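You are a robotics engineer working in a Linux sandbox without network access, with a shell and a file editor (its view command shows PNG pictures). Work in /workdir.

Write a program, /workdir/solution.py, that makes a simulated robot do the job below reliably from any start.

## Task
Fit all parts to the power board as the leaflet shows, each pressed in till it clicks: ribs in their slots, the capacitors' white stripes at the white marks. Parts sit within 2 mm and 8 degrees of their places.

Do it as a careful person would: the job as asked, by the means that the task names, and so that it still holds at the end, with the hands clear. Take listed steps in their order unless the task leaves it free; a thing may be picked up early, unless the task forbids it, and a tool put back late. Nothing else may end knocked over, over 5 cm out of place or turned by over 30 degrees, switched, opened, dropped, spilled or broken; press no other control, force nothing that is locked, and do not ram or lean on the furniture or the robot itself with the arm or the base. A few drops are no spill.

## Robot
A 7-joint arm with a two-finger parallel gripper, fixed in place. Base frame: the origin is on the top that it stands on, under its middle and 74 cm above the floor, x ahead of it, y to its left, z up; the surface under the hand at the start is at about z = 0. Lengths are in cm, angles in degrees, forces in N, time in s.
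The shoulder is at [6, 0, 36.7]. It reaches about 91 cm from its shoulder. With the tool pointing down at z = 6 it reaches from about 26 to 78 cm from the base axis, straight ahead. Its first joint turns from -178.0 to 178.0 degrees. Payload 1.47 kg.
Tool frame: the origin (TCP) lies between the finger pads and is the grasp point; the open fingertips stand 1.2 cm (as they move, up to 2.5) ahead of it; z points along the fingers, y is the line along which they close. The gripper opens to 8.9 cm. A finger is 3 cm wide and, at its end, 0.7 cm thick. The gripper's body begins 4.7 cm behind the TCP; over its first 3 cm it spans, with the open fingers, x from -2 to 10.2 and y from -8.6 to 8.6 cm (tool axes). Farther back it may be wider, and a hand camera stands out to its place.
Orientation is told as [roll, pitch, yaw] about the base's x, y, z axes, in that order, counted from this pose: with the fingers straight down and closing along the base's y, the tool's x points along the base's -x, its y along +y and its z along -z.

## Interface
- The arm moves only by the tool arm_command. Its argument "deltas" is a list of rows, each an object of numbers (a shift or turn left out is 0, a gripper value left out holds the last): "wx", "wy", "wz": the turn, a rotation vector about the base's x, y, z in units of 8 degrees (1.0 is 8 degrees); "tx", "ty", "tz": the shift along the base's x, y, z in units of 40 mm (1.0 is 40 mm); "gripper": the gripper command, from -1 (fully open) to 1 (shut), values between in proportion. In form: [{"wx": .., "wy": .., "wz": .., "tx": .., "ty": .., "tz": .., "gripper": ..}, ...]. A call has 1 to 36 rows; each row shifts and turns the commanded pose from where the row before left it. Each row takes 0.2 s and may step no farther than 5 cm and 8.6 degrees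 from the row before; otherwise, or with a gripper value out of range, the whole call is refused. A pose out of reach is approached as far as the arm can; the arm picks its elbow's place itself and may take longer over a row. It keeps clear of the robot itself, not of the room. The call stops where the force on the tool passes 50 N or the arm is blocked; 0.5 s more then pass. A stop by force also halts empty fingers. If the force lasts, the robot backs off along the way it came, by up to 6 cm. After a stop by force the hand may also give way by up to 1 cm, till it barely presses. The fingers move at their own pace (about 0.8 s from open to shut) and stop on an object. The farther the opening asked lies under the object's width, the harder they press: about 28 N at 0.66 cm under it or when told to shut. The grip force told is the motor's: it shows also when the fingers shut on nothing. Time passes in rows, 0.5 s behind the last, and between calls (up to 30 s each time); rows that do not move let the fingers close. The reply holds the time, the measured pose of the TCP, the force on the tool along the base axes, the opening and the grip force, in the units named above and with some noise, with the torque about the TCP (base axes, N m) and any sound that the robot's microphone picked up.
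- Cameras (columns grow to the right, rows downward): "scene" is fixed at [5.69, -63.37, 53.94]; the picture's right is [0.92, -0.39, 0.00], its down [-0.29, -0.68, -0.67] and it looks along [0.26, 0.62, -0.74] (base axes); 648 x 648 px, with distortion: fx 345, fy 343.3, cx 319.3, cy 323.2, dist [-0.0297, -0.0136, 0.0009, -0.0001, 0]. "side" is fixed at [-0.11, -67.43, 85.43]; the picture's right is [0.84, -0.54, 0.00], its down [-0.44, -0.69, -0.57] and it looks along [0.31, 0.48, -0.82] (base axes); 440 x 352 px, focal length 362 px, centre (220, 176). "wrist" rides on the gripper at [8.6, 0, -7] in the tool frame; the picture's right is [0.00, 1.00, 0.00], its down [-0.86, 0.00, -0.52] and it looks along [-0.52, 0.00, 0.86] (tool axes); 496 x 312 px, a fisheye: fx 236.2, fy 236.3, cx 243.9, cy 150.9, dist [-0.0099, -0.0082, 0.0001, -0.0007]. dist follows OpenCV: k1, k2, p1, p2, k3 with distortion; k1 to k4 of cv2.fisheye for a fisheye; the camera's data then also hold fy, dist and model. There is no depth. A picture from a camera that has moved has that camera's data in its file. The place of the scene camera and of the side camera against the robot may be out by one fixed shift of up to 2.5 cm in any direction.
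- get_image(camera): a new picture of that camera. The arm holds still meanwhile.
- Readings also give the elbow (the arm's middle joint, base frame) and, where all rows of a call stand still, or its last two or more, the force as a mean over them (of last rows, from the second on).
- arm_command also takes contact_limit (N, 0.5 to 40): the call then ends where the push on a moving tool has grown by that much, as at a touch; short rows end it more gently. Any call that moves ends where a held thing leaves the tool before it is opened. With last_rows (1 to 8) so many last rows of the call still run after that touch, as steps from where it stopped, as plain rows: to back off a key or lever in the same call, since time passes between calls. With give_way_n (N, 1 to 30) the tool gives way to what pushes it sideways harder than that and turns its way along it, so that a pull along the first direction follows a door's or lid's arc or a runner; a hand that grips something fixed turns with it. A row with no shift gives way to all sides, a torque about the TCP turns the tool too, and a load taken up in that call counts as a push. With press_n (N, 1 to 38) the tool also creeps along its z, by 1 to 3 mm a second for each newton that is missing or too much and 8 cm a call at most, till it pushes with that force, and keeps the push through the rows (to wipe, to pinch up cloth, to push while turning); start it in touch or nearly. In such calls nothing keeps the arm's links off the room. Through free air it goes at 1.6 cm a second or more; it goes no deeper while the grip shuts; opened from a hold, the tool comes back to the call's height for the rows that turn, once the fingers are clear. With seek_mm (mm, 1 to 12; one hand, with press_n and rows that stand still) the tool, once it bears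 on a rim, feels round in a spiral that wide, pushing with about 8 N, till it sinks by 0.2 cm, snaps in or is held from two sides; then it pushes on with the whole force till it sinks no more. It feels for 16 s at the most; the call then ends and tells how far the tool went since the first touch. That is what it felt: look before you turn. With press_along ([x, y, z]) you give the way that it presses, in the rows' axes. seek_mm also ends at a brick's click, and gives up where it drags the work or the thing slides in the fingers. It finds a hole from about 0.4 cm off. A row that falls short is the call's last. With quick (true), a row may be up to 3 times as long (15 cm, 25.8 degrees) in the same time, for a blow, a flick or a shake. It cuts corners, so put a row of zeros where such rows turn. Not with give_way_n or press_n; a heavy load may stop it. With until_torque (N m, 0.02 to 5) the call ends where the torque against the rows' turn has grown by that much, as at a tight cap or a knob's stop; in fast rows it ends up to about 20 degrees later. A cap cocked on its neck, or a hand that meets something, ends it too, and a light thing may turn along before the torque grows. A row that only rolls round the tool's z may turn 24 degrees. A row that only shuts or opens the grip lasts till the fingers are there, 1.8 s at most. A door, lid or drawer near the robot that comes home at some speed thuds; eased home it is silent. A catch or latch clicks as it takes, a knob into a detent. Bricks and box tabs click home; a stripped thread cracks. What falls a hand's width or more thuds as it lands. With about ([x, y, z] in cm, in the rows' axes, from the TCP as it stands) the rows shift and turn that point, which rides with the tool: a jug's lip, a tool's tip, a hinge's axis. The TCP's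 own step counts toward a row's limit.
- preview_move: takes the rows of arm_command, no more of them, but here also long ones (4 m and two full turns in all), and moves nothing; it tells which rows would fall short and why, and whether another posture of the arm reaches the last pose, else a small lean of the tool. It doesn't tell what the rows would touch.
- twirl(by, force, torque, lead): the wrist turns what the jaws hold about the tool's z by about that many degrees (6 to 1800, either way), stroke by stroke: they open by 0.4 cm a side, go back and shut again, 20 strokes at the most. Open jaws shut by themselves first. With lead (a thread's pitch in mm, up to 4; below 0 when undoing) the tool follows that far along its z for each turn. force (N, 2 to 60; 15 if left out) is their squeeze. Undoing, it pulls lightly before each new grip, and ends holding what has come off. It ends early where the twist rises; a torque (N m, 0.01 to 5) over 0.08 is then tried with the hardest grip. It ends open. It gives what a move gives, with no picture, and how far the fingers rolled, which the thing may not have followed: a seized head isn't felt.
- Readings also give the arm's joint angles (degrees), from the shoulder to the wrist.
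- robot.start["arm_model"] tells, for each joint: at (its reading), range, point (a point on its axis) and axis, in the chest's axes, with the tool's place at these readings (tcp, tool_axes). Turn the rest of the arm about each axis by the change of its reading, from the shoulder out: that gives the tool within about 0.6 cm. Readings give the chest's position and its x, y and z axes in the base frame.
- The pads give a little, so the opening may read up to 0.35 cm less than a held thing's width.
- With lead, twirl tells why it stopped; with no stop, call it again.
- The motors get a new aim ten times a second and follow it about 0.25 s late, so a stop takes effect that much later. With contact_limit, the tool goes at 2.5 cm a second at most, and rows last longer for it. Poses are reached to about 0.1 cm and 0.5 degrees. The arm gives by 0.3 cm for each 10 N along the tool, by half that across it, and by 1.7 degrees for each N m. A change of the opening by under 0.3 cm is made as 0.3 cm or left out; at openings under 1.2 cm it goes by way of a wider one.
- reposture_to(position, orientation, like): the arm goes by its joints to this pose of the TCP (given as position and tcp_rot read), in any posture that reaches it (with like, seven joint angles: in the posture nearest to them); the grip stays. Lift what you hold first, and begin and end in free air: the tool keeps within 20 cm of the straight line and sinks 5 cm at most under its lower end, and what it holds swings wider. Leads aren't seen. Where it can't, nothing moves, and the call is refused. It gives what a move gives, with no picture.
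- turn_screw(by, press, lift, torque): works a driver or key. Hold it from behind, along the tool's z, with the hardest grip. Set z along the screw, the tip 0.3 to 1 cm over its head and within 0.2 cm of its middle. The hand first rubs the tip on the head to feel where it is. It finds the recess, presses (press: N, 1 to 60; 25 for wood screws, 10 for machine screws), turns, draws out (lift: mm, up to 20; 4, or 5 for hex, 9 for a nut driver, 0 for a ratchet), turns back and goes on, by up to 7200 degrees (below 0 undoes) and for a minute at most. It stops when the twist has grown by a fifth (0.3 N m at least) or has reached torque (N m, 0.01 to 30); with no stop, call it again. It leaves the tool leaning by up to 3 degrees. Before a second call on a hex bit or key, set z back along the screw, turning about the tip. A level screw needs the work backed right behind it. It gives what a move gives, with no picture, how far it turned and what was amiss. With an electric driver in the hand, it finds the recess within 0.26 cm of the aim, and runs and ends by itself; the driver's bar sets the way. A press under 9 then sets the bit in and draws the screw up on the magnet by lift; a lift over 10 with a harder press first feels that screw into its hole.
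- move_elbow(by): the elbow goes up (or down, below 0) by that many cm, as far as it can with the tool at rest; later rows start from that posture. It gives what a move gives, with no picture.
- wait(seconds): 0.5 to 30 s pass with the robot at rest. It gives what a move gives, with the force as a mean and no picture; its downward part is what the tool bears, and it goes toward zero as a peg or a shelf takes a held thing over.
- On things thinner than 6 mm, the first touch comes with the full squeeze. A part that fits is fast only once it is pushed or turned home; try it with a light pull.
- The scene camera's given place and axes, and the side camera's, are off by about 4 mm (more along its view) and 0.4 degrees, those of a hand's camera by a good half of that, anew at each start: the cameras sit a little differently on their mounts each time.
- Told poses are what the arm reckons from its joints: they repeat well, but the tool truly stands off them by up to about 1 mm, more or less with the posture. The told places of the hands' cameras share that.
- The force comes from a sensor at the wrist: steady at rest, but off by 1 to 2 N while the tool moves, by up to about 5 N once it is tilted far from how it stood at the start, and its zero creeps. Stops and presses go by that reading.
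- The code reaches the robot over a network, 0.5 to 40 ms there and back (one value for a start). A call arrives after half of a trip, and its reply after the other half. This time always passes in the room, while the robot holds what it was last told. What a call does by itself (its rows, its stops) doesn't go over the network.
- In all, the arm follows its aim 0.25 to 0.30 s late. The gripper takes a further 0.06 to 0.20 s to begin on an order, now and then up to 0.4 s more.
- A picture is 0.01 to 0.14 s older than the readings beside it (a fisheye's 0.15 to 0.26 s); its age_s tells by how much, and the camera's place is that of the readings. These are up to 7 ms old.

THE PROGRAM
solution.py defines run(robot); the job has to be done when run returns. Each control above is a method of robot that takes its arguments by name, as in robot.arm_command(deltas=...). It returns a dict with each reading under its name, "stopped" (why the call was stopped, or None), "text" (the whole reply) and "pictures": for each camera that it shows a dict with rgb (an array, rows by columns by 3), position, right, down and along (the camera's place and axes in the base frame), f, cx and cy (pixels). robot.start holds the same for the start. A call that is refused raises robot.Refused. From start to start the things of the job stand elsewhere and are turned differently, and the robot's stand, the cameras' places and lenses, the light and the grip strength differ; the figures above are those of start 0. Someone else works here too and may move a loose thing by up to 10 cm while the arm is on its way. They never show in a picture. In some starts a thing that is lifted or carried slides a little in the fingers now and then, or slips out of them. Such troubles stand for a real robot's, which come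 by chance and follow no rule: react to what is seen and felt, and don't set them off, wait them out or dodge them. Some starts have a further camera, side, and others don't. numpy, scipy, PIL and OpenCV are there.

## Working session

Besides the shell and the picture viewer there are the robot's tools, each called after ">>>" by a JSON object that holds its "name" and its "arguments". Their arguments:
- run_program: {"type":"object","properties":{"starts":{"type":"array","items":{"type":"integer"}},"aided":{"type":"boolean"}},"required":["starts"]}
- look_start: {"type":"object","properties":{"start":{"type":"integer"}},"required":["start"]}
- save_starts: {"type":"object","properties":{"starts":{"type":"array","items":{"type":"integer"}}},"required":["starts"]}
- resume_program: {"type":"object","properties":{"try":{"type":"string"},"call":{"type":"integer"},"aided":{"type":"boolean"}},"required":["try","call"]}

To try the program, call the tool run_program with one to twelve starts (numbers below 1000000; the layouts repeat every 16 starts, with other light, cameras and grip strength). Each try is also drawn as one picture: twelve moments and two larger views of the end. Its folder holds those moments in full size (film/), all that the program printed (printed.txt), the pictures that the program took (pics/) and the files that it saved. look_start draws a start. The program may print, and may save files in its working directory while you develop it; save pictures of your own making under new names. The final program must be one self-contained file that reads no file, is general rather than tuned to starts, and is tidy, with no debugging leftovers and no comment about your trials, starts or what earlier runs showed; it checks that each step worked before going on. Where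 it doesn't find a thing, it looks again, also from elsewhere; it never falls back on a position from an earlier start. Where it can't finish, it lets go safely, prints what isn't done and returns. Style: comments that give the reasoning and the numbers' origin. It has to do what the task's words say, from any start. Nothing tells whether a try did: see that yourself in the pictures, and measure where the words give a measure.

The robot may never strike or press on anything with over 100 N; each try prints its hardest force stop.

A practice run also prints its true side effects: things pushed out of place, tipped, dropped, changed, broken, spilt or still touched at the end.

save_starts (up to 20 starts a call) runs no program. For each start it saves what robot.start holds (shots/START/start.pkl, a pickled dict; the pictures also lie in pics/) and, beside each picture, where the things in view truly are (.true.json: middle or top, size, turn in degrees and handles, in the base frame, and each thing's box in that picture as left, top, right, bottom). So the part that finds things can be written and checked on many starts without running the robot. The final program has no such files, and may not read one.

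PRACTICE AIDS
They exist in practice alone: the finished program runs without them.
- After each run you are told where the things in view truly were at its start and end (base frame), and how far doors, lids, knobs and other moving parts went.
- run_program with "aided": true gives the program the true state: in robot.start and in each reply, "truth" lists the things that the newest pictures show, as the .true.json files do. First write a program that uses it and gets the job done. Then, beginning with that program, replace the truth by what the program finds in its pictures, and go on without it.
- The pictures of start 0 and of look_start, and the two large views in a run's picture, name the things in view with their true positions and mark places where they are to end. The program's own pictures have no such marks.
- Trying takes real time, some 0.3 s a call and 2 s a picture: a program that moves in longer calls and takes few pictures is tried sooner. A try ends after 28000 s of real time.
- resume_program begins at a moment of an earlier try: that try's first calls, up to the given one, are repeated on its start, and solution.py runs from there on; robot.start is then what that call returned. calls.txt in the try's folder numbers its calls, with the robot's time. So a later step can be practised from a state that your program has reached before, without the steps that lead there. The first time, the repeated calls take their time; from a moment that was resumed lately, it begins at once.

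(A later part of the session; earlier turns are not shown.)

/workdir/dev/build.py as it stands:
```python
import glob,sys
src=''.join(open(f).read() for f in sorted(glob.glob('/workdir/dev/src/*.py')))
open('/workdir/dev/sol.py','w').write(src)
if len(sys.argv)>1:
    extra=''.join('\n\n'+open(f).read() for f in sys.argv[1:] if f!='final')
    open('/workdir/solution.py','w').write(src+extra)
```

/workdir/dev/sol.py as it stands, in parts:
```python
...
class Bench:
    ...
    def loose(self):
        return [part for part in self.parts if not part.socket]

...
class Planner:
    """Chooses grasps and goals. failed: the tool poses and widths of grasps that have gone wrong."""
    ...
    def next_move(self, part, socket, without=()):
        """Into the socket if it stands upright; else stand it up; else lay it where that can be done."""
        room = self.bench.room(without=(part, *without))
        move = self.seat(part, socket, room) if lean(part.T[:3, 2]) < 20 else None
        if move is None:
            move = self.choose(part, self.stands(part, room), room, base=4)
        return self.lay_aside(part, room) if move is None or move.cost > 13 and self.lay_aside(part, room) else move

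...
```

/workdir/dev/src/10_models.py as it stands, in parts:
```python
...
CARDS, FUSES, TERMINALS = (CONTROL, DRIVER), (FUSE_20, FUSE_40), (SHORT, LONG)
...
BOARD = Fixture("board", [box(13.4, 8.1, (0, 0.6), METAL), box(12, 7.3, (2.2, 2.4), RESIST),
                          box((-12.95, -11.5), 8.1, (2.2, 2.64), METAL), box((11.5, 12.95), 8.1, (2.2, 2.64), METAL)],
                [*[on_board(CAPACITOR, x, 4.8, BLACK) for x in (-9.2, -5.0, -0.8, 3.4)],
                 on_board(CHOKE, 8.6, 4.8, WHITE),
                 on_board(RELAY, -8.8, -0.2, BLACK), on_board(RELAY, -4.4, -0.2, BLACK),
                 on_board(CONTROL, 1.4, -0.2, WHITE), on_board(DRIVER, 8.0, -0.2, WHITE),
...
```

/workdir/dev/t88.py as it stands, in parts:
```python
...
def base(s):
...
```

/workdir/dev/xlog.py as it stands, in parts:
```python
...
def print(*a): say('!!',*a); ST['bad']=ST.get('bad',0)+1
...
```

```bash
cd /workdir/dev; cat t88.py; diff -r src src_bak16
```

```text
from lg import *
import lg,json,glob,sys,time,os
RUNS={0:'016_start16',1:'017_start17',2:'015_start2',3:'017_start19',4:'015_start4',5:'016_start21',6:'014_start6',7:'015_start7',8:'015_start8',9:'017_start25',10:'017_start26',11:'016_start27',12:'017_start28',13:'017_start29',14:'016_start30',15:'017_start31'}
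def base(s):
    f='/workdir/dev/b88_%d.pkl'%s
    if not os.path.exists(f):
        run=RUNS[s]; Lg=L(run); n=next(i for i,e in enumerate(Lg) if len(e[4]['places'])==3 and 'grasp' in e[0])
        b=bench(run,n); pickle.dump(({k.name:T for k,T in b.places.items()},[(x.T,x.half) for x in b.leaflets],b.wall[0].T,b.bare,b.table,b.clutter),open(f,'wb')); lg._c.clear()
    pl,lf,wall,bare,table,clutter=pickle.load(open(f,'rb'))
    a=Arm(Fake(0)); b=Bench(a,Eye(a)); b.places={f:pl[f.name] for f in(BOARD,RING_BLOCK,CARD_BLOCK)}
    b.leaflets=[Solid(T,h,WHITE) for T,h in lf]; b.wall=[Solid(wall,(110,4,45),WHITE)]; b.bare,b.table,b.clutter=bare,table,clutter
    seen=[]
    for fn in glob.glob('/workdir/shots/%d/pics/*.true.json'%s):
        t=json.load(open(fn)); t=t if isinstance(t,list) else t.get('things',t)
        for x in t:
            if x['name'] in KN and all(across(x['centre'],c)>1 for c in seen):
                seen.append(x['centre']); k=KN[x['name']]; R=turn(Z,x['yaw'])@turn(X,x['tilt'] if x['tilt']>3 else 0)
                b.parts.append(Part(k,pose(np.array(x['centre'])-R@(0,.1*(k.rib is not None),0),R),True)); b.clutter[across(PLAN,x['centre'])<5]=0
    return b
if __name__=='__main__':
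  for s in map(int,sys.argv[1:]):
    b=base(s); P=Planner(b); o=[]; t0=time.time()
    for so in BOARD.sockets:
        if so.kind in (CONTROL,DRIVER,FUSE_20,FUSE_40): ps=[p for p in b.loose() if p.kind is so.kind][:1]; ms=[]
        else: ps=[p for p in b.loose() if p.kind is so.kind]; ms=[m for m in (P.next_move(p,so) for p in ps) if m]
        if not ps: o.append('MISSING'); continue
        if ms: m=min(ms,key=lambda m:m.cost); p=m.part; o.append('%s %.0f%s'%(p.kind.name[:3],m.cost,'F' if m.goal.final else 'U' if m.goal.T[2,2]>.9 else 'L'))
        else:
            p=ps[0]
            if so.kind not in (CONTROL,DRIVER,FUSE_20,FUSE_40): o.append('%s NONE%s shove %s'%(p.kind.name[:3],p.T[:2,3].round(),bool(P.push(p.T[:3,3]*[1,1,0],b.room(without=[p])))))
        p.T=b.places[BOARD]@so.seat; p.socket=so
    print(s,len(b.parts),' | '.join(o),'%.0fs'%(time.time()-t0),flush=True)
diff -r src/10_models.py src_bak16/10_models.py
149,150c149,150
<     return [box(1.44, 0.4, (-0.46, 1.7), colour),
<             *[box((x - 0.4, x + 0.4), 0.04, (-1.7, -0.46), METAL) for x in (-0.8, 0.8)]]
---
>     return [box(1.44, 0.4, (-0.05, 1.7), colour),
>             *[box((x - 0.4, x + 0.4), 0.04, (-1.7, -0.05), METAL) for x in (-0.8, 0.8)]]
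172c172
< CARDS, FUSES, TERMINALS = (CONTROL, DRIVER), (FUSE_20, FUSE_40), (SHORT, LONG)
---
> CARDS, TERMINALS = (CONTROL, DRIVER), (SHORT, LONG)
diff -r src/45_parts.py src_bak16/45_parts.py
65,66c65,66
<     """Whether two poses come to the same. A lying capacitor may roll as it likes. Which end
<     of a terminal block or of a lying fuse is which is settled by its screws or blades."""
---
>     """Whether two poses come to the same. A lying capacitor may roll as it likes, and
>     which end of a terminal block is its top is settled by screws_seen."""
69,70c69,70
<     same = [B] + [end_over_end(kind, B)] * bool(kind in TERMINALS or kind in FUSES and abs(B[2, 2]) < 0.7)
<     return min(apart(A, other @ pose(yaw=yaw))[1] for other in same for yaw in (0, 180)[:1 + kind.twofold]) < 30
---
>     same = [pose()] + [pose(yaw=180)] * kind.twofold + [END_OVER_END] * (kind in TERMINALS)
>     return min(apart(A, B @ other)[1] for other in same) < 30
73,86c73
< def end_over_end(kind, T):
<     return T @ pose(2 * kind.core, turn(Y, 180))
< 
< 
< def blades_seen(views, kind, T, others):
<     """How much edge the views show where T has a fuse's blades. These may be as grey as
<     the table, but their rims give 0.1 to 0.3 where the table gives 0.02."""
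<     rims = carry(T, [(x, 0, z) for x in (-1.2, -0.4, 0.4, 1.2) for z in (-0.9, -1.2, -1.5, -1.7)])
<     edges = []
<     for view in views:
<         steep = np.linalg.norm(slopes_of(np.log(blur(view.image, 0.7) + 20)), axis=0).mean(-1)
<         taken = grow(np.isfinite(Patch(view).depth_of(others + view.hand + moved(kind.solids[:1], T))), 4)
<         edges.append(view.sample(np.where(taken, np.nan, ndimage.maximum_filter(steep, 3)), rims))
<     return np.nansum(edges) / (np.isfinite(edges).sum() + 1)
---
> END_OVER_END = pose(rotation=turn(Y, 180))
158,161c145
<         T, sure = T if screws > 0 else end_over_end(kind, T), sure and abs(screws) > 0.07
<     if kind in FUSES and abs(T[2, 2]) < 0.7:
<         blades = np.subtract(*(blades_seen(views, kind, way, others) for way in (T, end_over_end(kind, T))))
<         T, sure = T if blades > -0.03 else end_over_end(kind, T), sure and abs(blades) > 0.03
---
>         T, sure = T if screws > 0 else T @ END_OVER_END, sure and abs(screws) > 0.07
diff -r src/55_plan.py src_bak16/55_plan.py
108c108
<     """Chooses grasps and goals. failed: the tool poses and widths of grasps that have gone wrong."""
---
>     """Chooses grasps and goals. failed: tool poses at which a grasp has gone wrong."""
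235,236c235,236
<         for tool, width in self.failed:
<             near = (np.linalg.norm(tools[:, :3, 3] - tool[:3, 3], axis=1) < 2.5) & (np.abs(widths - width) < 0.35)
---
>         for tool in self.failed:
>             near = np.linalg.norm(tools[:, :3, 3] - tool[:3, 3], axis=1) < 2.5
diff -r src/70_job.py src_bak16/70_job.py
156c156
<             self.planner.failed.append(((self.hand.origin.T if held else part.T) @ move.G, move.width))
---
>             self.planner.failed.append((self.hand.origin.T if held else part.T) @ move.G)
```

```bash
cd /workdir/dev; cat src/00_head.py src/10_models.py
```

```text
"""Fit the fifteen parts to the power board, in the leaflet's order.

Everything is found by laying solid models over the hand camera's pictures. A part that
lies on its side is taken with a leaning hand, stood up, and taken anew from above; then
it is set into its socket by sight and touch and pressed till it clicks.
Lengths are in cm, angles in degrees, forces in N. A pose is a 4 x 4 matrix.
"""
import functools
import itertools

import cv2
import numpy as np
from scipy import ndimage
from scipy.spatial.transform import Rotation

X, Y, Z = np.eye(3)
DOWN = np.diag([-1.0, 1.0, -1.0])       # the tool's axes at roll = pitch = yaw = 0


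class Trouble(Exception):
    """A step didn't work out; the caller looks again and tries another way."""


class Moved(Trouble):
    """A thing isn't where it was last seen."""


# ---------------------------------------------------------------------------- poses

def turn(axis, degrees):
    """The rotation matrix about a unit axis."""
    return cv2.Rodrigues(np.radians(degrees) * np.asarray(axis, float))[0]


def pose(at=(0, 0, 0), rotation=None, yaw=0.0):
    T = np.eye(4)
    T[:3, :3] = turn(Z, yaw) if rotation is None else rotation
    T[:3, 3] = at
    return T


def inverse(T):
    return pose(-T[:3, :3].T @ T[:3, 3], T[:3, :3].T)


def carry(T, points):
    return np.asarray(points, float) @ T[:3, :3].T + T[:3, 3]


def shifted(T, by):
    return pose(T[:3, 3] + by, T[:3, :3])


def nudged(T, step):
    """T shifted by step[:3] and turned about its own origin by step[3:] (radians)."""
    return pose(T[:3, 3] + step[:3], cv2.Rodrigues(np.asarray(step[3:], float))[0] @ T[:3, :3])


def offset(A, B):
    """The step that nudges B to A."""
    return np.r_[A[:3, 3] - B[:3, 3], Rotation.from_matrix(A[:3, :3] @ B[:3, :3].T).as_rotvec()]


def apart(A, B):
    """Distance and angle between two poses."""
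    step = offset(A, B)
    return np.linalg.norm(step[:3]), np.degrees(np.linalg.norm(step[3:]))


def unit(v):
    return v / np.maximum(np.linalg.norm(v, axis=-1, keepdims=True), 1e-9)


def heading(v):
    return np.degrees(np.arctan2(v[1], v[0]))


def between(a, b):
    """The angle between two directions."""
    return np.degrees(np.arccos(np.clip(np.sum(unit(a) * unit(b), -1), -1, 1)))


def lean(v):
    return between(v, Z)


def across(a, b):
    """The distance between two places, as seen from above."""
    return np.linalg.norm(np.subtract(a, b)[..., :2], axis=-1)


def levelled(T):
    return pose(T[:3, 3] * [1, 1, 0], yaw=heading(T[:3, 0]))


CORNERS = np.array(list(itertools.product((-1.0, 1.0), repeat=3)))
QUARTER_TURNS = np.round(Rotation.create_group("O").as_matrix())    # the 24 of a cube


# --------------------------------------------------------------------------- models
# The sizes were measured in close pictures of the things. Colours are as the camera
# shows them on a face turned to the light, in a picture where the table reads TABLE.

TABLE = np.array([120.0, 134.0, 152.0])
BLACK, WHITE, METAL = (50, 50, 54), (225, 225, 222), (175, 178, 184)
GREY, NEST, RESIST, COPPER = (150, 153, 168), (122, 124, 138), (45, 100, 65), (180, 110, 50)
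BLUE, GREEN, RED = (45, 70, 170), (70, 170, 85), (175, 48, 52)
ORANGE, YELLOW = (225, 115, 42), (215, 190, 45)


class Solid:
    """A box or, with a bore, a tube round its own z (a cylinder if the bore is 0)."""

    def __init__(self, T, half, colour, bore=None):
        self.T, self.half, self.colour, self.bore = T, np.array(half, float), colour, bore
        self.turned = not np.allclose(T[:3, :3], np.eye(3))

    def placed(self, T):
        return Solid(T @ self.T, self.half, self.colour, self.bore)

    def hit(self, origin, rays):
        """For rays (3 x ...) from an origin: how far each goes, and which face it meets."""
        o = [origin[k] - self.T[k, 3] for k in range(3)]
        if self.turned:
            R = self.T[:3, :3].astype(np.float32)
            o = [sum(R[j, k] * o[j] for j in range(3)) for k in range(3)]
            rays = np.tensordot(R.T, rays, 1)
        o = [np.float32(v) for v in o]
        half = self.half.astype(np.float32)
        near, far = [], []
        for k in (range(3) if self.bore is None else (2,)):
            per = 1 / (rays[k] + np.float32(1e-12))
            mid, span = -o[k] * per, half[k] * np.abs(per)
            near.append(mid - span)
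            far.append(mid + span)
        if self.bore is None:
            t = np.maximum(np.maximum(near[0], near[1]), near[2])
            met = t < np.minimum(np.minimum(far[0], far[1]), far[2])
            face = np.where(t == near[2], 2, t == near[1])
        else:
            flat = rays[0] ** 2 + rays[1] ** 2 + np.float32(1e-12)
            mid = -(o[0] * rays[0] + o[1] * rays[1]) / flat
            miss = (o[0] * rays[1] - o[1] * rays[0]) ** 2 / flat     # squared, from the axis
            if np.all(flat < 1e-9):
                mid, miss = near[0], o[0] ** 2 + o[1] ** 2
            outer = np.sqrt(np.maximum(half[0] ** 2 - miss, 0) / flat)
            inner = np.sqrt(np.maximum(np.float32(self.bore) ** 2 - miss, 0) / flat)
            t = np.maximum(near[0], mid - outer)
            in_bore = np.abs(t - mid) < inner
            face = np.where(in_bore, 1, 2 * (t == near[0]))
            t = np.where(in_bore, mid + inner, t)
            met = t < np.minimum(far[0], mid + outer)
        return np.where(met & (t > 0), t, np.float32(np.inf)), face


def box(x, y, z, colour):
    """A box; each extent is a pair (from, to) or half a width about 0."""
    low, high = np.array([(-e, e) if np.isscalar(e) else e for e in (x, y, z)], float).T
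    return Solid(pose((low + high) / 2), np.abs(high - low) / 2, colour)


def tube(x, y, z, radius, colour, bore=0.0):
    return Solid(pose((x, y, (z[0] + z[1]) / 2)), (radius, radius, (z[1] - z[0]) / 2), colour, bore)


def moved(solids, T):
    return [s.placed(T) for s in solids]


def skin(solids, spacing):
    """Points all over the outside of the solids' boxes."""
    points = []
    for s in solids:
        grid = np.array(list(itertools.product(*[np.linspace(-1, 1, int(2 * h / spacing) + 2) for h in s.half])))
        grid = grid[np.abs(grid).max(1) > 0.999]
        if s.bore is not None:
            grid[:, :2] /= np.maximum(np.hypot(grid[:, :1], grid[:, 1:2]), 1)
        points.append(carry(s.T, grid * s.half))
    return np.vstack(points)


class Model:
    """Solids, with a number and a colour for each one's three faces."""

    def __init__(self, solids):
        self.solids = solids
        self.corners = np.array([carry(s.T, CORNERS * s.half) for s in solids])
        self.faces = np.arange(3 * len(solids)).reshape(-1, 3)
        self.colours = np.repeat([s.colour for s in solids], 3, axis=0).astype(np.float32)


BANDS = 4       # a lying capacitor's side has so many shades, from its flank to its crest


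class Kind(Model):
    """A kind of part. Its origin is its middle (ribs aside), z is up and a rib is at +y.

    half: half its size. hue: the colour that gives it away, that of its first solid, whose
    middle is core. foot: half the size of what goes into a socket, and how deep it goes.
    rib: the rib's x. twofold: it fits either way round.
    """

    def __init__(self, name, half, hue, solids, foot, rib=None, twofold=False):
        super().__init__(solids)
        self.name, self.half, self.hue, self.core = name, np.array(half, float), hue, solids[0].T[:3, 3]
        self.points = skin(solids, 0.8)
        self.foot, self.depth, self.rib, self.twofold = foot[:2], foot[2], rib, twofold
        # On so small a thing, faces of one colour that look the same way are equally bright.
        sorts = [(solid.colour, solid.bore is None) for solid in solids]
        self.faces = self.faces[[sorts.index(sort) for sort in sorts]]
        self.colours = np.vstack([self.colours, [self.colours[0]] * BANDS])


def capacitor_solids():
    """The sleeve, the lid, the stripe with its tab over the rim and three dashes, and two pins."""
    return [tube(0, 0, (-2.1, 2.42), 1.46, BLUE), tube(0, 0, (-2.1, 2.49), 1.38, BLUE),
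            tube(0, 0, (2.4, 2.5), 1.15, METAL),
            box(0.53, (-1.48, -1.3), (-1.95, 2.47), WHITE), box(0.47, (-1.45, -0.85), (2.4, 2.52), WHITE),
            *[box(0.08, (-1.49, -1.4), (z - 0.28, z + 0.28), BLACK) for z in (-0.95, 0.23, 1.41)],
            *[box(0.09, (y - 0.08, y + 0.08), (-2.5, -2.1), METAL) for y in (-0.5, 0.5)]]


def choke_solids():
    ring = [tube(0, 0, (-0.42, 0.42), 1.72, COPPER, bore=0.84), tube(0, 0, (-0.7, 0.7), 1.6, COPPER, bore=0.8)]
    pins = [box((x - 0.08, x + 0.08), (y - 0.08, y + 0.08), (-2.4, -1.97), METAL)
            for x in (-1.33, 1.33) for y in (-0.41, 0.41)]
    return [*moved(ring, pose((0, 0, 0.6), turn(X, 90))), box(1.88, 1.0, (-1.97, -1.11), BLACK), *pins]


def relay_solids():
    """The case, the rib, four blades, and the lettering on top as three pale strips."""
    blades = [box((x - 0.31, x + 0.31), (y - 0.05, y + 0.05), (-1.9, -0.98), METAL)
              for x in (-0.81, 0.81) for y in (-0.6, 0.6)]
    words = [box(x, y, (1.8, 1.87), (135, 135, 137))
             for x, y in ((0.7, (0.05, 0.38)), ((-1, -0.14), (-0.45, -0.12)), ((0.14, 1), (-0.45, -0.12)))]
    return [box(1.39, 1.19, (-0.98, 1.86), BLACK), box(0.18, (1.1, 1.42), (-0.96, 1.79), WHITE), *blades, *words]


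def card_solids(colour):
    """The card, its plug, the chip on its front and the rib on the plug's back."""
    return [box(2.57, 0.1, (-1.07, 2.3), colour), box(2.2, 0.35, (-2.3, -1.07), BLACK),
            box(0.95, (-0.4, 0), (-0.47, 0.73), BLACK), box((-1.35, -1.05), (0.35, 0.55), (-2.3, -1.15), GREY)]


def fuse_solids(colour):
    return [box(1.44, 0.4, (-0.46, 1.7), colour),
            *[box((x - 0.4, x + 0.4), 0.04, (-1.7, -0.46), METAL) for x in (-0.8, 0.8)]]


def terminal_solids(ways):
    """A terminal block has a sunk screw on top and a wire hole in front for each way, 1 apart."""
    solids = [box(0.5 * ways + 0.11, 0.62, 1.48, GREEN), box(0.17, (0.62, 0.85), (-1.42, 1.32), GREEN)]
    for x in np.arange(ways) - (ways - 1) / 2:
        solids += [tube(x, 0, (1.4, 1.51), 0.27, METAL), tube(x, 0, (1.4, 1.49), 0.33, BLACK),
                   box((x - 0.29, x + 0.29), (-0.63, -0.5), (0.08, 0.84), BLACK)]
    return solids


CAPACITOR = Kind("capacitor", (1.5, 1.5, 2.5), "blue", capacitor_solids(), (1.5, 1.5, 1.33))
CHOKE = Kind("ring choke", (1.9, 1.0, 2.4), "copper", choke_solids(), (1.9, 1.0, 1.07), twofold=True)
RELAY = Kind("relay", (1.4, 1.2, 1.9), "black", relay_solids(), (1.4, 1.2, 1.65), rib=0.0)
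CONTROL, DRIVER = (Kind(name, (2.6, 0.35, 2.3), hue, card_solids(colour), (2.2, 0.35, 0.9), rib=-1.2)
                   for name, hue, colour in (("control card", "blue", BLUE), ("driver card", "red", RED)))
FUSE_20, FUSE_40 = (Kind(name, (1.45, 0.4, 1.7), hue, fuse_solids(colour), (1.45, 0.4, 1.86), twofold=True)
                    for name, hue, colour in (("yellow fuse", "yellow", YELLOW), ("orange fuse", "copper", ORANGE)))
SHORT, LONG = (Kind(name, (0.5 * ways + 0.12, 0.65, 1.5), "green", terminal_solids(ways),
                    (0.5 * ways + 0.12, 0.65, 1.08), rib=0.0)
               for name, ways in (("short terminal block", 2), ("long terminal block", 3)))
CARDS, FUSES, TERMINALS = (CONTROL, DRIVER), (FUSE_20, FUSE_40), (SHORT, LONG)
KINDS = (CAPACITOR, CHOKE, RELAY, CONTROL, DRIVER, FUSE_20, FUSE_40, SHORT, LONG)
HUES = sorted({kind.hue for kind in KINDS}) + ["pure green"]


class Socket:
    """A socket of the board or a nest of a kitting block; floor is its pose in their frame.

    Its walls are 0.2 thick and leave 0.08 of play each side.
    """

    def __init__(self, kind, floor, colour, fitted=True):
        self.kind, self.floor = kind, floor
        self.seat = floor @ pose((0, 0, kind.half[2]))      # the pose of a part that is home
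        (a, b), z = np.add(kind.foot, 0.08), (0, kind.depth)
        if kind is CAPACITOR:
            solids = [tube(0, 0, z, a + 0.27, colour, bore=a - 0.02)]
            hull, shade = tube(0, 0, z, a + 0.27, colour), tube(0, 0, (0, 0.02), a, colour)
            marks = [box(0.48, (-1.87, -1.61), (0, z[1] + 0.02), WHITE), box(0.5, (-2.46, -1.94), 0.01, WHITE)]
        else:
            backs = [a] if kind.rib is None else [(-a, kind.rib - 0.21), (kind.rib + 0.21, a)]
            solids = [box((s * a, s * (a + 0.2)), b + 0.2, z, colour) for s in (-1, 1)]
            solids += [box(a, (-b - 0.2, -b), z, colour)] + [box(x, (b, b + 0.2), z, colour) for x in backs]
            hull, shade = box(a + 0.2, b + 0.2, z, colour), box(a, b, 0.02, colour)
            marks = [box(a, b, 0.02, BLACK)]
            marks += [box((x - 0.25, x + 0.25), 0.1, 0.05, METAL) for x in (-0.46 * a, 0.46 * a)]
        self.solids = moved(solids + (marks if fitted else [shade]), floor)
        self.hull = hull.placed(floor)


class Fixture(Model):
    """The board or a kitting block. Its origin is on the table, under its middle."""

    def __init__(self, name, frame, sockets):
        super().__init__(frame + [solid for socket in sockets for solid in socket.solids])
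        self.name, self.frame, self.sockets = name, frame, sockets
        self.hull = frame + [socket.hull for socket in sockets]


def on_board(kind, x, y, colour):
    return Socket(kind, pose((x, y, 2.4)), colour)


def on_block(kind, x, y, yaw=0):
    return Socket(kind, pose((x, y, 0.9), yaw=yaw), NEST, fitted=False)


# The board as the leaflet draws it, capacitors at the back, its sockets in the leaflet's order.
BOARD = Fixture("board", [box(13.4, 8.1, (0, 0.6), METAL), box(12, 7.3, (2.2, 2.4), RESIST),
                          box((-12.95, -11.5), 8.1, (2.2, 2.64), METAL), box((11.5, 12.95), 8.1, (2.2, 2.64), METAL)],
                [*[on_board(CAPACITOR, x, 4.8, BLACK) for x in (-9.2, -5.0, -0.8, 3.4)],
                 on_board(CHOKE, 8.6, 4.8, WHITE),
                 on_board(RELAY, -8.8, -0.2, BLACK), on_board(RELAY, -4.4, -0.2, BLACK),
                 on_board(CONTROL, 1.4, -0.2, WHITE), on_board(DRIVER, 8.0, -0.2, WHITE),
                 on_board(FUSE_20, -4.4, -3.2, BLACK), on_board(FUSE_40, -9.2, -3.2, BLACK),
                 on_board(FUSE_40, -9.2, -5.9, BLACK), on_board(FUSE_40, -4.4, -5.9, BLACK),
                 on_board(SHORT, 2.2, -4.4, GREEN), on_board(LONG, 8.0, -4.4, GREEN)])
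PLATE = box(6.6, 9.2, (0, 0.9), GREY)
RING_BLOCK = Fixture("block with the ring nests", [PLATE],
                     [*[on_block(CAPACITOR, x, y) for x, y in ((-4.2, 6.2), (0, 6.2), (4.2, 6.2), (-4.2, 0))],
                      on_block(CHOKE, 2.15, 0), on_block(RELAY, -2.95, -5.95), on_block(RELAY, 2.95, -5.95, 90)])
CARD_BLOCK = Fixture("block with the cards", [PLATE],
                     [on_block(DRIVER, -3.2, 6.2), on_block(CONTROL, 3.2, 6.2), on_block(FUSE_20, 3.2, 1.9),
                      *[on_block(FUSE_40, x, y) for x, y in ((-3.2, 1.9), (-3.2, -2.2), (3.2, -2.2))],
                      on_block(LONG, -3.2, -6.4), on_block(SHORT, 3.2, -6.4)])
```

```bash
cd /workdir/dev; cat src/55_plan.py
```

```text
# ------------------------------------------------------------------------- planning

@functools.lru_cache(maxsize=None)
def grasps_of(kind):
    """The ways to hold a kind of part: the tool's poses in its frame, the widths, and costs.

    Both pads must bear, well inside their edges, on the widest thing between them. A wide
    patch near the part's middle holds best; pins and blades are a last resort, and so is a
    shallow bite, from which the fingers may spring off.
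    """
    points, found = skin(kind.solids, 0.2), []
    inset = 0.03 if kind in CARDS else 0.15     # a card that lies flat has no more to offer
    for closing, first, extra in ((X, Z, 0), (Z, X, 1.5), (Y, Z, 0))[:3 - (kind is CAPACITOR)]:
        for angle in range(0, 360, 15):
            ahead = turn(closing, angle) @ first
            R = np.array([np.cross(closing, ahead), closing, ahead]).T
            x, y, z = (points @ R).T
            for side, deep in itertools.product(np.linspace(-1.2, 1.2, 5), np.arange(-1.5, 2.2, 0.2)):
                within = np.minimum(np.minimum(1.5 - np.abs(x - side), deep - z), z - deep + 3.8)
                if within.max() < 0.2:
                    continue
                faces = y[within > -0.12].min(), y[within > -0.12].max()
                borne = [(within > inset) & (np.abs(y - face) < 0.04) for face in faces]
                patches = [np.c_[x, z][on] for on in borne]
                if min(map(len, patches)) < 4:
                    continue
                hold, middles = min(np.sqrt(p.var(0).sum()) for p in patches), [p.mean(0) for p in patches]
                if hold > 0.22 and across(*middles) < 0.6:
                    width, middle = faces[1] - faces[0], np.mean(middles, 0)
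                    G = pose(R @ (side, np.mean(faces), deep - tip_reach(width)), R)
                    cost = extra + 0.6 / hold + 0.2 * np.linalg.norm(middle) + 0.4 * abs(side - middle[0])
                    cost += 10 * max(min(0.6, kind.half[1]) - min(within[on].max() for on in borne), 0)
                    found += [(G @ pose(yaw=flip), round(width, 1), cost) for flip in (0, 180)]
    return tuple(np.array(column) for column in zip(*found))


def roll_of(part):
    """The turn about its axis that brings a lying capacitor's y up."""
    return pose(yaw=heading(part.T[2, :2]) - 90 if part.kind is CAPACITOR else 0)


def grasps_on(part):
    """A capacitor is round: lying, it's held about level; on end, from any side."""
    G, widths, costs = grasps_of(part.kind)
    if part.kind is not CAPACITOR:
        return G, widths, costs
    if abs(part.T[2, 2]) < 0.9:
        spins = [(roll_of(part) @ pose(yaw=yaw), abs(yaw) / 20) for yaw in (0, -20, 20)]
    else:
        steep = G[:, 2, 2] * np.sign(part.T[2, 2]) < (-0.8 if part.T[2, 2] > 0 else -0.4)
        G, widths, costs = G[steep], widths[steep], costs[steep]
        spins = [(pose(yaw=yaw), 0) for yaw in range(0, 180, 15)]
    return (np.vstack([spin @ G for spin, _ in spins]), np.tile(widths, len(spins)),
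            np.hstack([costs + extra for _, extra in spins]))


MARGINS = (0, 0.1, 0.25, 0.4, 0.6)      # the arm and a fit are each good to about 0.1


def tightness(margins):
    """What it costs to work with so little room."""
    return np.interp(margins, MARGINS, (1e3, 2.5, 0.9, 0.3, 0))


def opening_for(width, margin):
    return width + 2 * margin + 0.3


def margins_at(room, tools, widths):
    """The widest margin that the hand keeps at each pose, opened by as much; 0 for none."""
    kept = np.zeros(len(tools))
    for width in np.unique(widths):
        left = np.flatnonzero(widths == width)
        for margin in MARGINS[1:]:
            left = left[room.takes_hand(tools[left], width, opening_for(width, margin), margin)]
            kept[left] = margin
    return kept


def way_out(tool):
    """The steepest way up along which the pads keep their distance from a part's sides."""
    return unit(Z - tool[2, 1] * tool[:3, 1])


def rise_from(part, tool):
    """The shift that takes the fingertips from a grasp to 1.2 cm over the part."""
    tips = carry(tool, hand_points(2.0, 2.0)[0])[:, 2].min()
    return max(3, carry(part.T, part.kind.points)[:, 2].max() + 1.2 - tips) * way_out(tool)


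class Move:
    """A grasp G (the tool in the part's frame) with its margin, and the goal that it serves."""

    def __init__(self, cost, part, G, width, margin, goal):
        self.cost, self.part, self.G, self.width, self.margin, self.goal = cost, part, G, width, margin, goal


class Slide:
    """The shut fingers go from one pose to another, having come down opened so far; the thing ends over foot."""

    def __init__(self, first, last, opening, foot):
        self.first, self.last, self.opening, self.end = first, last, opening, foot + 1.5 * Z


class Planner:
    """Chooses grasps and goals. failed: the tool poses and widths of grasps that have gone wrong."""

    def __init__(self, bench):
        self.bench, self.chain, self.failed = bench, bench.arm.chain, []

    def effort(self, tool, room):
        posture, cost = self.chain.best(tool, room, step=8.0)
        if posture is not None and not 45 < posture[3] < 130:   # stretched or folded, it must still be able to rise
            cost = max(cost, self.chain.best(shifted(tool, 5 * way_out(tool)), room, step=8.0)[1])
        return cost / 2

    def next_move(self, part, socket, without=()):
        """Into the socket if it stands upright; else stand it up; else lay it where that can be done."""
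        room = self.bench.room(without=(part, *without))
        move = self.seat(part, socket, room) if lean(part.T[:3, 2]) < 20 else None
        if move is None:
            move = self.choose(part, self.stands(part, room), room, base=4)
        return self.lay_aside(part, room) if move is None or move.cost > 13 and self.lay_aside(part, room) else move

    def seat(self, part, socket, room):
        seat = self.bench.places[BOARD] @ socket.seat
        seats = [Goal(seat @ pose(yaw=yaw), 0, BOARD, socket, True) for yaw in (0, 180)[:1 + part.kind.twofold]]
        return self.choose(part, seats, room, steepest=31)

    def parkings(self, part, hold, origin):
        """Goals at which a part that is in the hand can be got rid of, its old place first."""
        room, grasp = self.bench.room(), (inverse(hold)[None], np.round([self.bench.arm.width], 1), np.zeros(1))
        part.T = self.bench.arm.tool @ hold
        for goals in itertools.chain([[origin], self.stands(part, room)], self.beds(part, room)):
            move = self.choose(part, goals, room, grasps=grasp)
            if move:
                yield move.goal

    def lay_aside(self, part, room):
        moves = [self.choose(part, goals, room, base=8) for goals in self.beds(part, room)]
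        return min(filter(None, moves), key=lambda move: move.cost, default=None)

    def stands(self, part, room):
        """Places to stand a part up. A capacitor is too unsteady on its pins without a ring round it."""
        if part.kind is not CAPACITOR:
            return [Goal(pose(spot + part.kind.half[2] * Z, yaw=yaw), cost / 2)
                    for spot, cost in self.bench.spots(room, part.T[:3, 3]) for yaw in range(0, 360, 30)]
        goals = []
        for fixture, place in self.bench.places.items():
            for socket in fixture.sockets:
                seat = place @ socket.seat
                empty = room.height(seat[:3, 3], 1.0) < seat[2, 3] - 1 and across(seat[:3, 3], part.T[:3, 3]) > 1
                if socket.kind is CAPACITOR and empty:
                    above = [pose(seat[:3, 3] + 3 * Z, turn(Z, yaw) @ DOWN) for yaw in (0, 120, 240)]
                    cost = min(5, *(self.effort(tool, room) for tool in above)) + 4 * (fixture is BOARD)
                    goals += [Goal(seat @ pose(yaw=yaw), cost, fixture, socket) for yaw in range(0, 360, 24)]
        return goals

    def beds(self, part, room):
        """For each side that a part can lie on, places where a leaning hand can take it up.
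        On the table a card is too thin for that, so it's laid on top of a ring nest."""
        spots = self.bench.spots(room, part.T[:3, 3])
        if part.kind in CARDS and RING_BLOCK in self.bench.places:
            spots = [(carry(self.bench.places[RING_BLOCK] @ ring.floor, CAPACITOR.depth * Z), 0)
                     for ring in RING_BLOCK.sockets if ring.kind is CAPACITOR]
        on_rib = 1.5 * (part.kind.rib is not None)
        sides = [(turn(X, 90), 0), (turn(X, -90), on_rib), (turn(Y, 90), 1.5), (turn(Y, -90), 1.5)]
        for R, extra in sides[:2] if part.kind in (CHOKE, *CARDS) else sides:
            goals, height = [], -(part.kind.points @ R[2]).min()
            for (spot, cost), yaw in itertools.product(spots, range(0, 360, 15 if part.kind in CARDS else 45)):
                T = pose(spot + height * Z, turn(Z, yaw) @ R)
                leaning = pose(T[:3, 3] + 1.7 * Z, turn(Z, heading(T[:3, 2])) @ turn(Y, 58) @ DOWN)
                if not spot[2] or room.takes_hand(leaning[None], 5.1, 6, 0.25)[0]:
                    goals.append(Goal(T @ inverse(roll_of(part)), extra + cost / 2 + self.effort(leaning, room)))
            yield goals

    def push(self, foot, room):
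        """The easiest push that brings a wedged thing out on to the open table, or None."""
        bench, out = self.bench, unit((foot - self.chain.shoulder) * [1, 1, 0])
        cheapest, push = 14, None
        for far, yaw in itertools.product((5, 7.5, 10, 13), range(0, 360, 10)):
            way = turn(Z, yaw) @ X
            track = foot + np.outer(np.linspace(1.5, far, 12), way)
            if room.height(track, 0.9).any() or not bench.table[plan_cell(track[-1] + 5 * way)]:
                continue
            cramped = 2 * sum(room.height(track[-1], within) > 0 for within in (2, 3, 4))
            for height, spin, slant in itertools.product((0.8, 1.3, 1.8), (90, 270), (0, -20, 20, -40, 40)):
                R = turn(np.cross(Z, out), slant) @ turn(Z, yaw + spin) @ DOWN
                tools = np.array([pose(foot + along * way + height * Z - tip_reach(0) * R[:, 2], R)
                                  for along in np.linspace(-4.4, far - 2.2, 20)])
                cost = cramped + far / 5 + height + abs(slant) / 40
                if cost < cheapest and room.takes_hand(tools, 0, 0, 0.25).all():
                    cost += max(self.effort(tools[n], room) for n in (0, -1))
                    if cost < cheapest:
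                        cheapest, push = cost, Slide(tools[0], tools[-1], 0, track[-1])
        return push

    def drag(self, foot, room):
        """For a thing too far off for a proper grasp: a pinch with the very fingertips, as deep
        as they reach and however askew, that drags it nearer. Or None."""
        inward = heading(self.chain.shoulder - foot)
        ways = [far * turn(Z, inward + yaw) @ X for far in (12, 8, 5) for yaw in (0, -25, 25, -50, 50)]
        ways = [way for way in ways if not room.height(np.linspace(foot + way / 3, foot + way, 9), 3).any()]
        if across(foot, self.chain.shoulder) < 65:
            return None
        for deep, opening, yaw, slant in itertools.product((1.2, 0.6, 0, -0.6, -1.2, -1.8), (WIDEST, 6.5),
                                                           (0, -15, 15, -30, 30), (45, 52, 58, 64)):
            R = turn(Z, inward + yaw) @ turn(Y, slant) @ DOWN
            tips = foot + deep * unit(R[:, 2] * [1, 1, 0]) + (1.5 * R[2, 0] + 0.4) * Z      # a finger is 3 wide
            first = pose(tips - tip_reach(0) * R[:, 2], R)
            for way in ways if self.effort(first, room) < 5 else ():
                last = shifted(first, way + 0.2 * Z)
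                tools = np.array([first, *line(first, last, 1.0)])
                if room.takes_hand(tools, 0, opening, 0.25).all() and self.effort(last, room) < 5:
                    return Slide(first, last, opening, foot + way)
        return None

    def choose(self, part, goals, room, steepest=70, base=0, grasps=None):
        """The cheapest move to one of the goals (which all lean alike), or None."""
        if not goals:
            return None
        G, widths, costs = grasps or grasps_on(part)
        leans = [lean(-(T @ G)[:, :3, 2]) for T in (part.T, goals[0].T)]
        able = (leans[0] < 70) & (leans[1] < steepest) & (np.abs((part.T @ G)[:, 2, 1]) < 0.65)
        costs = base + costs + (leans[0] / 60) ** 2 + (leans[1] / 10 if steepest < 45 else (leans[1] / 45) ** 2)
        G, widths, costs = G[able], widths[able], costs[able]
        tools = part.T @ G
        margins = margins_at(room, tools, widths)
        for n in np.flatnonzero((margins > 0) & (np.abs(tools[:, 2, 1]) > 0.1)):
            path = line(tools[n], shifted(tools[n], 3 * way_out(tools[n])), 1.0)
            margins[n] = min(margins[n], margins_at(room, path, np.full(len(path), widths[n])).min())
        costs += tightness(margins)
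        for tool, width in self.failed:
            near = (np.linalg.norm(tools[:, :3, 3] - tool[:3, 3], axis=1) < 2.5) & (np.abs(widths - width) < 0.35)
            costs += 2 * (near & (np.einsum("nij,ij->n", tools[:, :3, :3], tool[:3, :3]) > 2.88))
        # Grasps that point the same way cost the arm about the same.
        ways = np.unique(np.round(G[:, :3, :3], 2).reshape(-1, 9) + 0.0, axis=0, return_inverse=True)[1].ravel()
        for way in np.unique(ways[margins > 0]):
            same = np.flatnonzero(ways == way)
            costs[same] += self.effort(tools[same[costs[same].argmin()]], room)
        best = Move(100, *[None] * 5)
        for goal in sorted(goals, key=lambda goal: goal.cost):
            left, tried = np.flatnonzero(costs + goal.cost < best.cost), set()
            totals = costs[left] + goal.cost + tightness(margins_at(room, goal.T @ G[left], widths[left]))
            for total, n in sorted(zip(totals, left)):
                if total < best.cost and ways[n] not in tried:
                    tried.add(ways[n])
                    total += self.effort(goal.T @ G[n], room)
                    if total < best.cost:
                        best = Move(total, part, G[n], widths[n], margins[n], goal)
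        return best if best.part else None
```

```bash
cd /workdir/dev; cat src/70_job.py
```

```text
# ------------------------------------------------------------------------------ job

REACH = 95      # the fingertips get 93 from the shoulder, and a part's end is 2 nearer than its middle


class Job:
    def __init__(self, robot):
        self.arm = Arm(robot)
        self.bench = Bench(self.arm, Eye(self.arm))
        self.planner, self.hand = Planner(self.bench), Hand(self.bench)

    def examine(self, place, radius=9):
        try:
            self.bench.examine(place, radius)
        except Trouble as trouble:
            print("No close look:", trouble)

    def lead(self, kind):
        """The likeliest blob for a kind of part that hasn't been examined, or None."""
        bench, centre = self.bench, self.bench.places[BOARD][:3, 3]
        blobs = [blob for blob in bench.blobs if blob.hue == kind.hue and across(blob.place, centre) < OURS - 2
                 and np.linalg.norm(blob.place - self.arm.chain.shoulder) < REACH
                 and all(across(blob.place, place) > 3 for place in bench.examined)]

        def promise(blob):
            """What lies far off or stands high is more likely another job's; shade in a fixture looks black."""
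            far = across(blob.place, centre)
            foreign = far / 200 + max(far - 44, 0) / 20 + max(blob.place[2] - 3.5, 0) / 10
            shade = blob.hue == "black" and bool(bench.nest_at(blob.place, KINDS) or bench.over_board(blob.place))
            looks = sum(across(blob.place, place) < 3 for place in bench.examined_before)
            return blob.strength - foreign - 0.2 * (shade + looks)

        return max(blobs, default=None, key=promise)

    def wedged(self, kind):
        """Plain blobs for a kind of part that a close look couldn't make out, and that lie against something."""
        bench = self.bench
        return [blob for blob in bench.blobs if blob.hue == kind.hue and blob.strength > 0.4
                and across(blob.place, bench.places[BOARD][:3, 3]) < 40
                and any(across(blob.place, place) < 3 for place in bench.examined)
                and bench.room(without=[blob]).height(blob.place, 3) > 0]

    def shove(self, thing, place):
        """Slide a part or blob to where it can be got at, and look at it anew; tells whether it could."""
        bench, planner = self.bench, self.planner
        room = bench.room(without=[thing] + [blob for blob in bench.blobs if across(blob.place, place) < 2.5])
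        slide = planner.drag(place * [1, 1, 0], room) or planner.push(place * [1, 1, 0], room)
        if slide:
            self.hand.slide(slide)
            bench.parts = [part for part in bench.parts if part is not thing]
            bench.blobs = [blob for blob in bench.blobs if blob is not thing] + [Blob("black", slide.end, 1)]
            self.examine(slide.end)
        return bool(slide)

    def choose(self, socket):
        """The best move towards filling a socket. It looks on while what it knows is awkward."""
        bench, kind, vain, shoves, searches = self.bench, socket.kind, 0, 0, 0
        for _ in range(30):
            parts = [part for part in bench.loose() if part.kind is kind]
            moves = list(filter(None, (self.planner.next_move(part, socket) for part in parts)))
            # What has fallen on the board is in the way, and goes first.
            move = min(moves, default=None,
                       key=lambda m: m.cost + 2 * (not m.part.sure) - 20 * bench.over_board(m.part.T[:3, 3]))
            missing = sum(s.kind is kind for s in BOARD.sockets) - sum(part.kind is kind for part in bench.parts)
            blob = self.lead(kind)
            if not parts and shoves < 2 and any(self.shove(thing, thing.place) for thing in self.wedged(kind)):
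                shoves += 1
            elif missing > 0 and blob and vain < 4 and (move is None or move.cost > 11 and blob.real):
                self.examine(blob.place)
                vain += sum(part.kind is kind for part in bench.loose()) <= len(parts)
            elif move and move.part.studied:
                return move
            elif move:
                move.part.studied = True
                self.examine(move.part.T[:3, 3])
            elif parts:
                move = self.make_room(parts, socket)
                if move:
                    return move
                if shoves > 5 or not any(self.shove(part, part.T[:3, 3]) for part in parts):
                    self.examine(parts[0].T[:3, 3])
                    raise Trouble("the fingers can't get at it")
                shoves += 1
            elif searches < 2:
                bench.search()
                self.examine(carry(bench.places[BOARD], 4 * Z), 15)
                vain, searches = 0, searches + 1
            else:
                break
        raise Trouble("it's nowhere to be seen")

    def make_room(self, parts, socket):
        """A move that takes a neighbour out of the way of one of these parts, or None."""
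        bench = self.bench
        for part in parts:
            place = part.T[:3, 3]
            dubious = [blob for blob in bench.blobs if across(blob.place, place) < 6 or blob.strength < 0.3]
            move = self.planner.next_move(part, socket, dubious)
            if move:
                return move
            for other in sorted(bench.loose(), key=lambda other: across(other.T[:3, 3], place))[1:]:
                if across(other.T[:3, 3], place) < 9 and self.planner.next_move(part, socket, [other]):
                    move = self.planner.lay_aside(other, bench.room(without=[other]))
                    if move:
                        return move
        return None

    def fill(self, socket):
        """Move after move till the socket holds its part; gives that part."""
        hand, stuck = self.hand, 0
        for _ in range(20):
            move = None
            try:
                move = self.choose(socket)
                hand.take(move)
                if move.goal.final:
                    hand.insert(move.goal)
                    return move.part
                hand.set_down(move.goal)
            except Trouble as trouble:
                print(f"{socket.kind.name}: {trouble}")
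                stuck += move is None
                if stuck > 3:
                    break
                if move:
                    self.recover(move, isinstance(trouble, Moved))
        raise Trouble(f"the {socket.kind.name} can't be fitted")

    def empty_hand(self):
        """Put what is held where it's safe, let go, and rise."""
        arm, hand, part = self.arm, self.hand, self.hand.part
        if hand.holds():
            arm.glide(shifted(arm.tool, 2 * Z), pace=0.5, contact_limit=10, rest=1)
            for goal in itertools.islice(self.planner.parkings(part, hand.hold, hand.origin), 3):
                try:
                    hand.set_down(goal)
                except Trouble as trouble:
                    print("Can't put it there:", trouble)
                if not hand.holds():
                    break
            else:
                arm.glide(shifted(arm.tool, -arm.tool[2, 3] * Z), pace=0.5, contact_limit=3)
        if hand.part:
            part.T = arm.tool @ hand.hold
            part.T[2, 3] = min(self.bench.room().height(part.T[:3, 3]), 3) + part.kind.half.min()
        hand.let_go()

    def recover(self, move, moved):
        """Empty the hand and look at what has become of the part; at the whole table,
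        if a block may have been moved."""
        bench, part, held = self.bench, move.part, self.hand.part
        touched = not part.studied
        if touched or not moved:
            self.planner.failed.append(((self.hand.origin.T if held else part.T) @ move.G, move.width))
        self.empty_hand()
        part.sure, part.studied = part.sure and not touched, False
        self.examine(part.T[:3, 3], 12.5)
        if moved and (held or part not in bench.parts and bench.nest_at(part.T[:3, 3], [part.kind])):
            bench.search()

    def align_stripe(self, part):
        """Check a seated capacitor's stripe against the mark, and turn it if it's over 3.5 degrees off."""
        bench, seat = self.bench, part.T
        for _ in range(4):
            try:
                part.T = bench.read_stripe(part)
                if apart(part.T, seat)[1] < 3.5:
                    return
                move = self.planner.seat(part, part.socket, bench.room(without=[part]))
                if move:
                    self.hand.twist(move)
            except Trouble as trouble:
                print("capacitor:", trouble)
                self.hand.let_go()

    def inspect(self):
        """See that every part is still home; feel for those that don't show it plainly."""
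        bench, views = self.bench, []
        for place in carry(bench.places[BOARD], [(-5, 0, 4), (5, 0, 4), (0, 0, 4)]):
            views.append(bench.eye.look_at(place, bench.room(), views, distances=(22, 27)))
        for part in [part for part in bench.parts if part.socket]:
            fit = bench.refit(part, views, 0.3)
            doubtful = fit.share > FITS + 0.15 or apart(fit.T, part.T)[0] > 0.3 or lean(fit.T[:3, 2]) > 3
            if doubtful and not self.hand.press_home(part):
                part.socket, part.sure, part.studied = None, False, False

    def empty_sockets(self):
        return [socket for socket in BOARD.sockets if all(part.socket is not socket for part in self.bench.parts)]

    def run(self):
        self.bench.survey()
        for _ in range(3):
            for socket in self.empty_sockets():
                part = self.fill(socket)
                if part.kind is CAPACITOR:
                    self.align_stripe(part)
            self.inspect()
            if not self.empty_sockets():
                break

    def finish(self):
        """Leave the hand empty and clear, and tell what isn't done."""
        self.empty_hand()
        self.arm.glide(shifted(self.arm.aim, 8 * Z))
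        left = [socket.kind.name for socket in self.empty_sockets()]
        print("Not fitted: " + ", ".join(left) if left else "All parts are fitted.")


def run(robot):
    job = Job(robot)
    try:
        job.run()
    except (Trouble, robot.Refused) as trouble:
        print("Stopped:", trouble)
    job.finish()
```

```bash
cd /workdir/dev; python3 build.py; cat > t140.py <<'E'
from t88 import *
for s in map(int,sys.argv[1:]):
    b=base(s); P=Planner(b); o=[]
    for so in BOARD.sockets:
        ps=[p for p in b.loose() if p.kind is so.kind]
        if not ps: o.append('MISSING'); continue
        p=ps[0]
        if so.kind in FUSES:
            ms=[m for m in (P.next_move(p,so) for p in ps) if m]
            if ms:
                m=min(ms,key=lambda m:m.cost); p=m.part; o.append('%.1f%s z%.2f w%.1f'%(m.cost,'F' if m.goal.final else 'x',m.G[2,3],m.width))
            else: o.append('NONE')
        p.T=b.places[BOARD]@so.seat; p.socket=so
    print(s,' | '.join(o),flush=True)
E
timeout 500 python3 t140.py 0 3 5 8 12
```

```text
0 3.3F z3.19 w2.9 | 4.0F z3.19 w2.9 | 3.0F z3.19 w0.8 | 2.8F z3.19 w0.8
3 3.7F z3.19 w0.8 | 4.0F z3.19 w2.9 | 3.0F z3.19 w0.8 | 3.9F z3.19 w0.8
5 4.1F z3.19 w2.9 | 4.2F z3.19 w2.9 | 5.6F z3.78 w0.8 | 6.2F z3.43 w2.9
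8 4.4F z3.19 w2.9 | 4.5F z3.19 w2.9 | 5.9F z3.43 w2.9 | 6.4F z3.24 w2.9
12 2.1F z3.19 w0.8 | 2.2F z3.19 w0.8 | 1.9F z3.19 w0.8 | 1.5F z3.19 w0.8
```

```bash
cd /workdir/dev; cat src_bak16/*.py > sol.py; timeout 500 python3 t140.py 0 3 5 8 12; python3 build.py final; cmp sol.py ../solution.py && echo same; cp -r src src_bak17; python3 -m pyflakes ../solution.py 2>&1 | head; grep -n -i "truth\|open(\|pickle\|start 0\|trial" ../solution.py
```

```text
same
python3.13: No module named pyflakesTraceback (most recent call last):
  File "/workdir/dev/t140.py", line 8, in <module>
    if so.kind in FUSES:
                  ^^^^^
NameError: name 'FUSES' is not defined. Did you mean: 'HUES'?
```

```bash
cd /workdir/dev; cat src_bak16/*.py > sol.py; sed -i 's/so.kind in FUSES/so.kind in (FUSE_20,FUSE_40)/' t140.py; timeout 500 python3 t140.py 0 3 5 8 12; python3 build.py final; cmp sol.py ../solution.py && echo same
```

```text
0 3.3F z3.19 w2.9 | 4.0F z3.19 w2.9 | 3.0F z3.19 w0.8 | 2.9F z3.19 w0.8
3 3.7F z3.19 w0.8 | 4.0F z3.19 w2.9 | 3.0F z3.19 w0.8 | 3.9F z3.19 w0.8
5 4.1F z3.19 w2.9 | 4.2F z3.19 w2.9 | 5.6F z3.78 w0.8 | 6.2F z3.43 w2.9
8 4.4F z3.19 w2.9 | 4.5F z3.19 w2.9 | 5.9F z3.43 w2.9 | 6.4F z3.24 w2.9
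12 2.1F z3.19 w0.8 | 2.2F z3.19 w0.8 | 1.9F z3.19 w0.8 | 1.5F z3.19 w0.8
same
```

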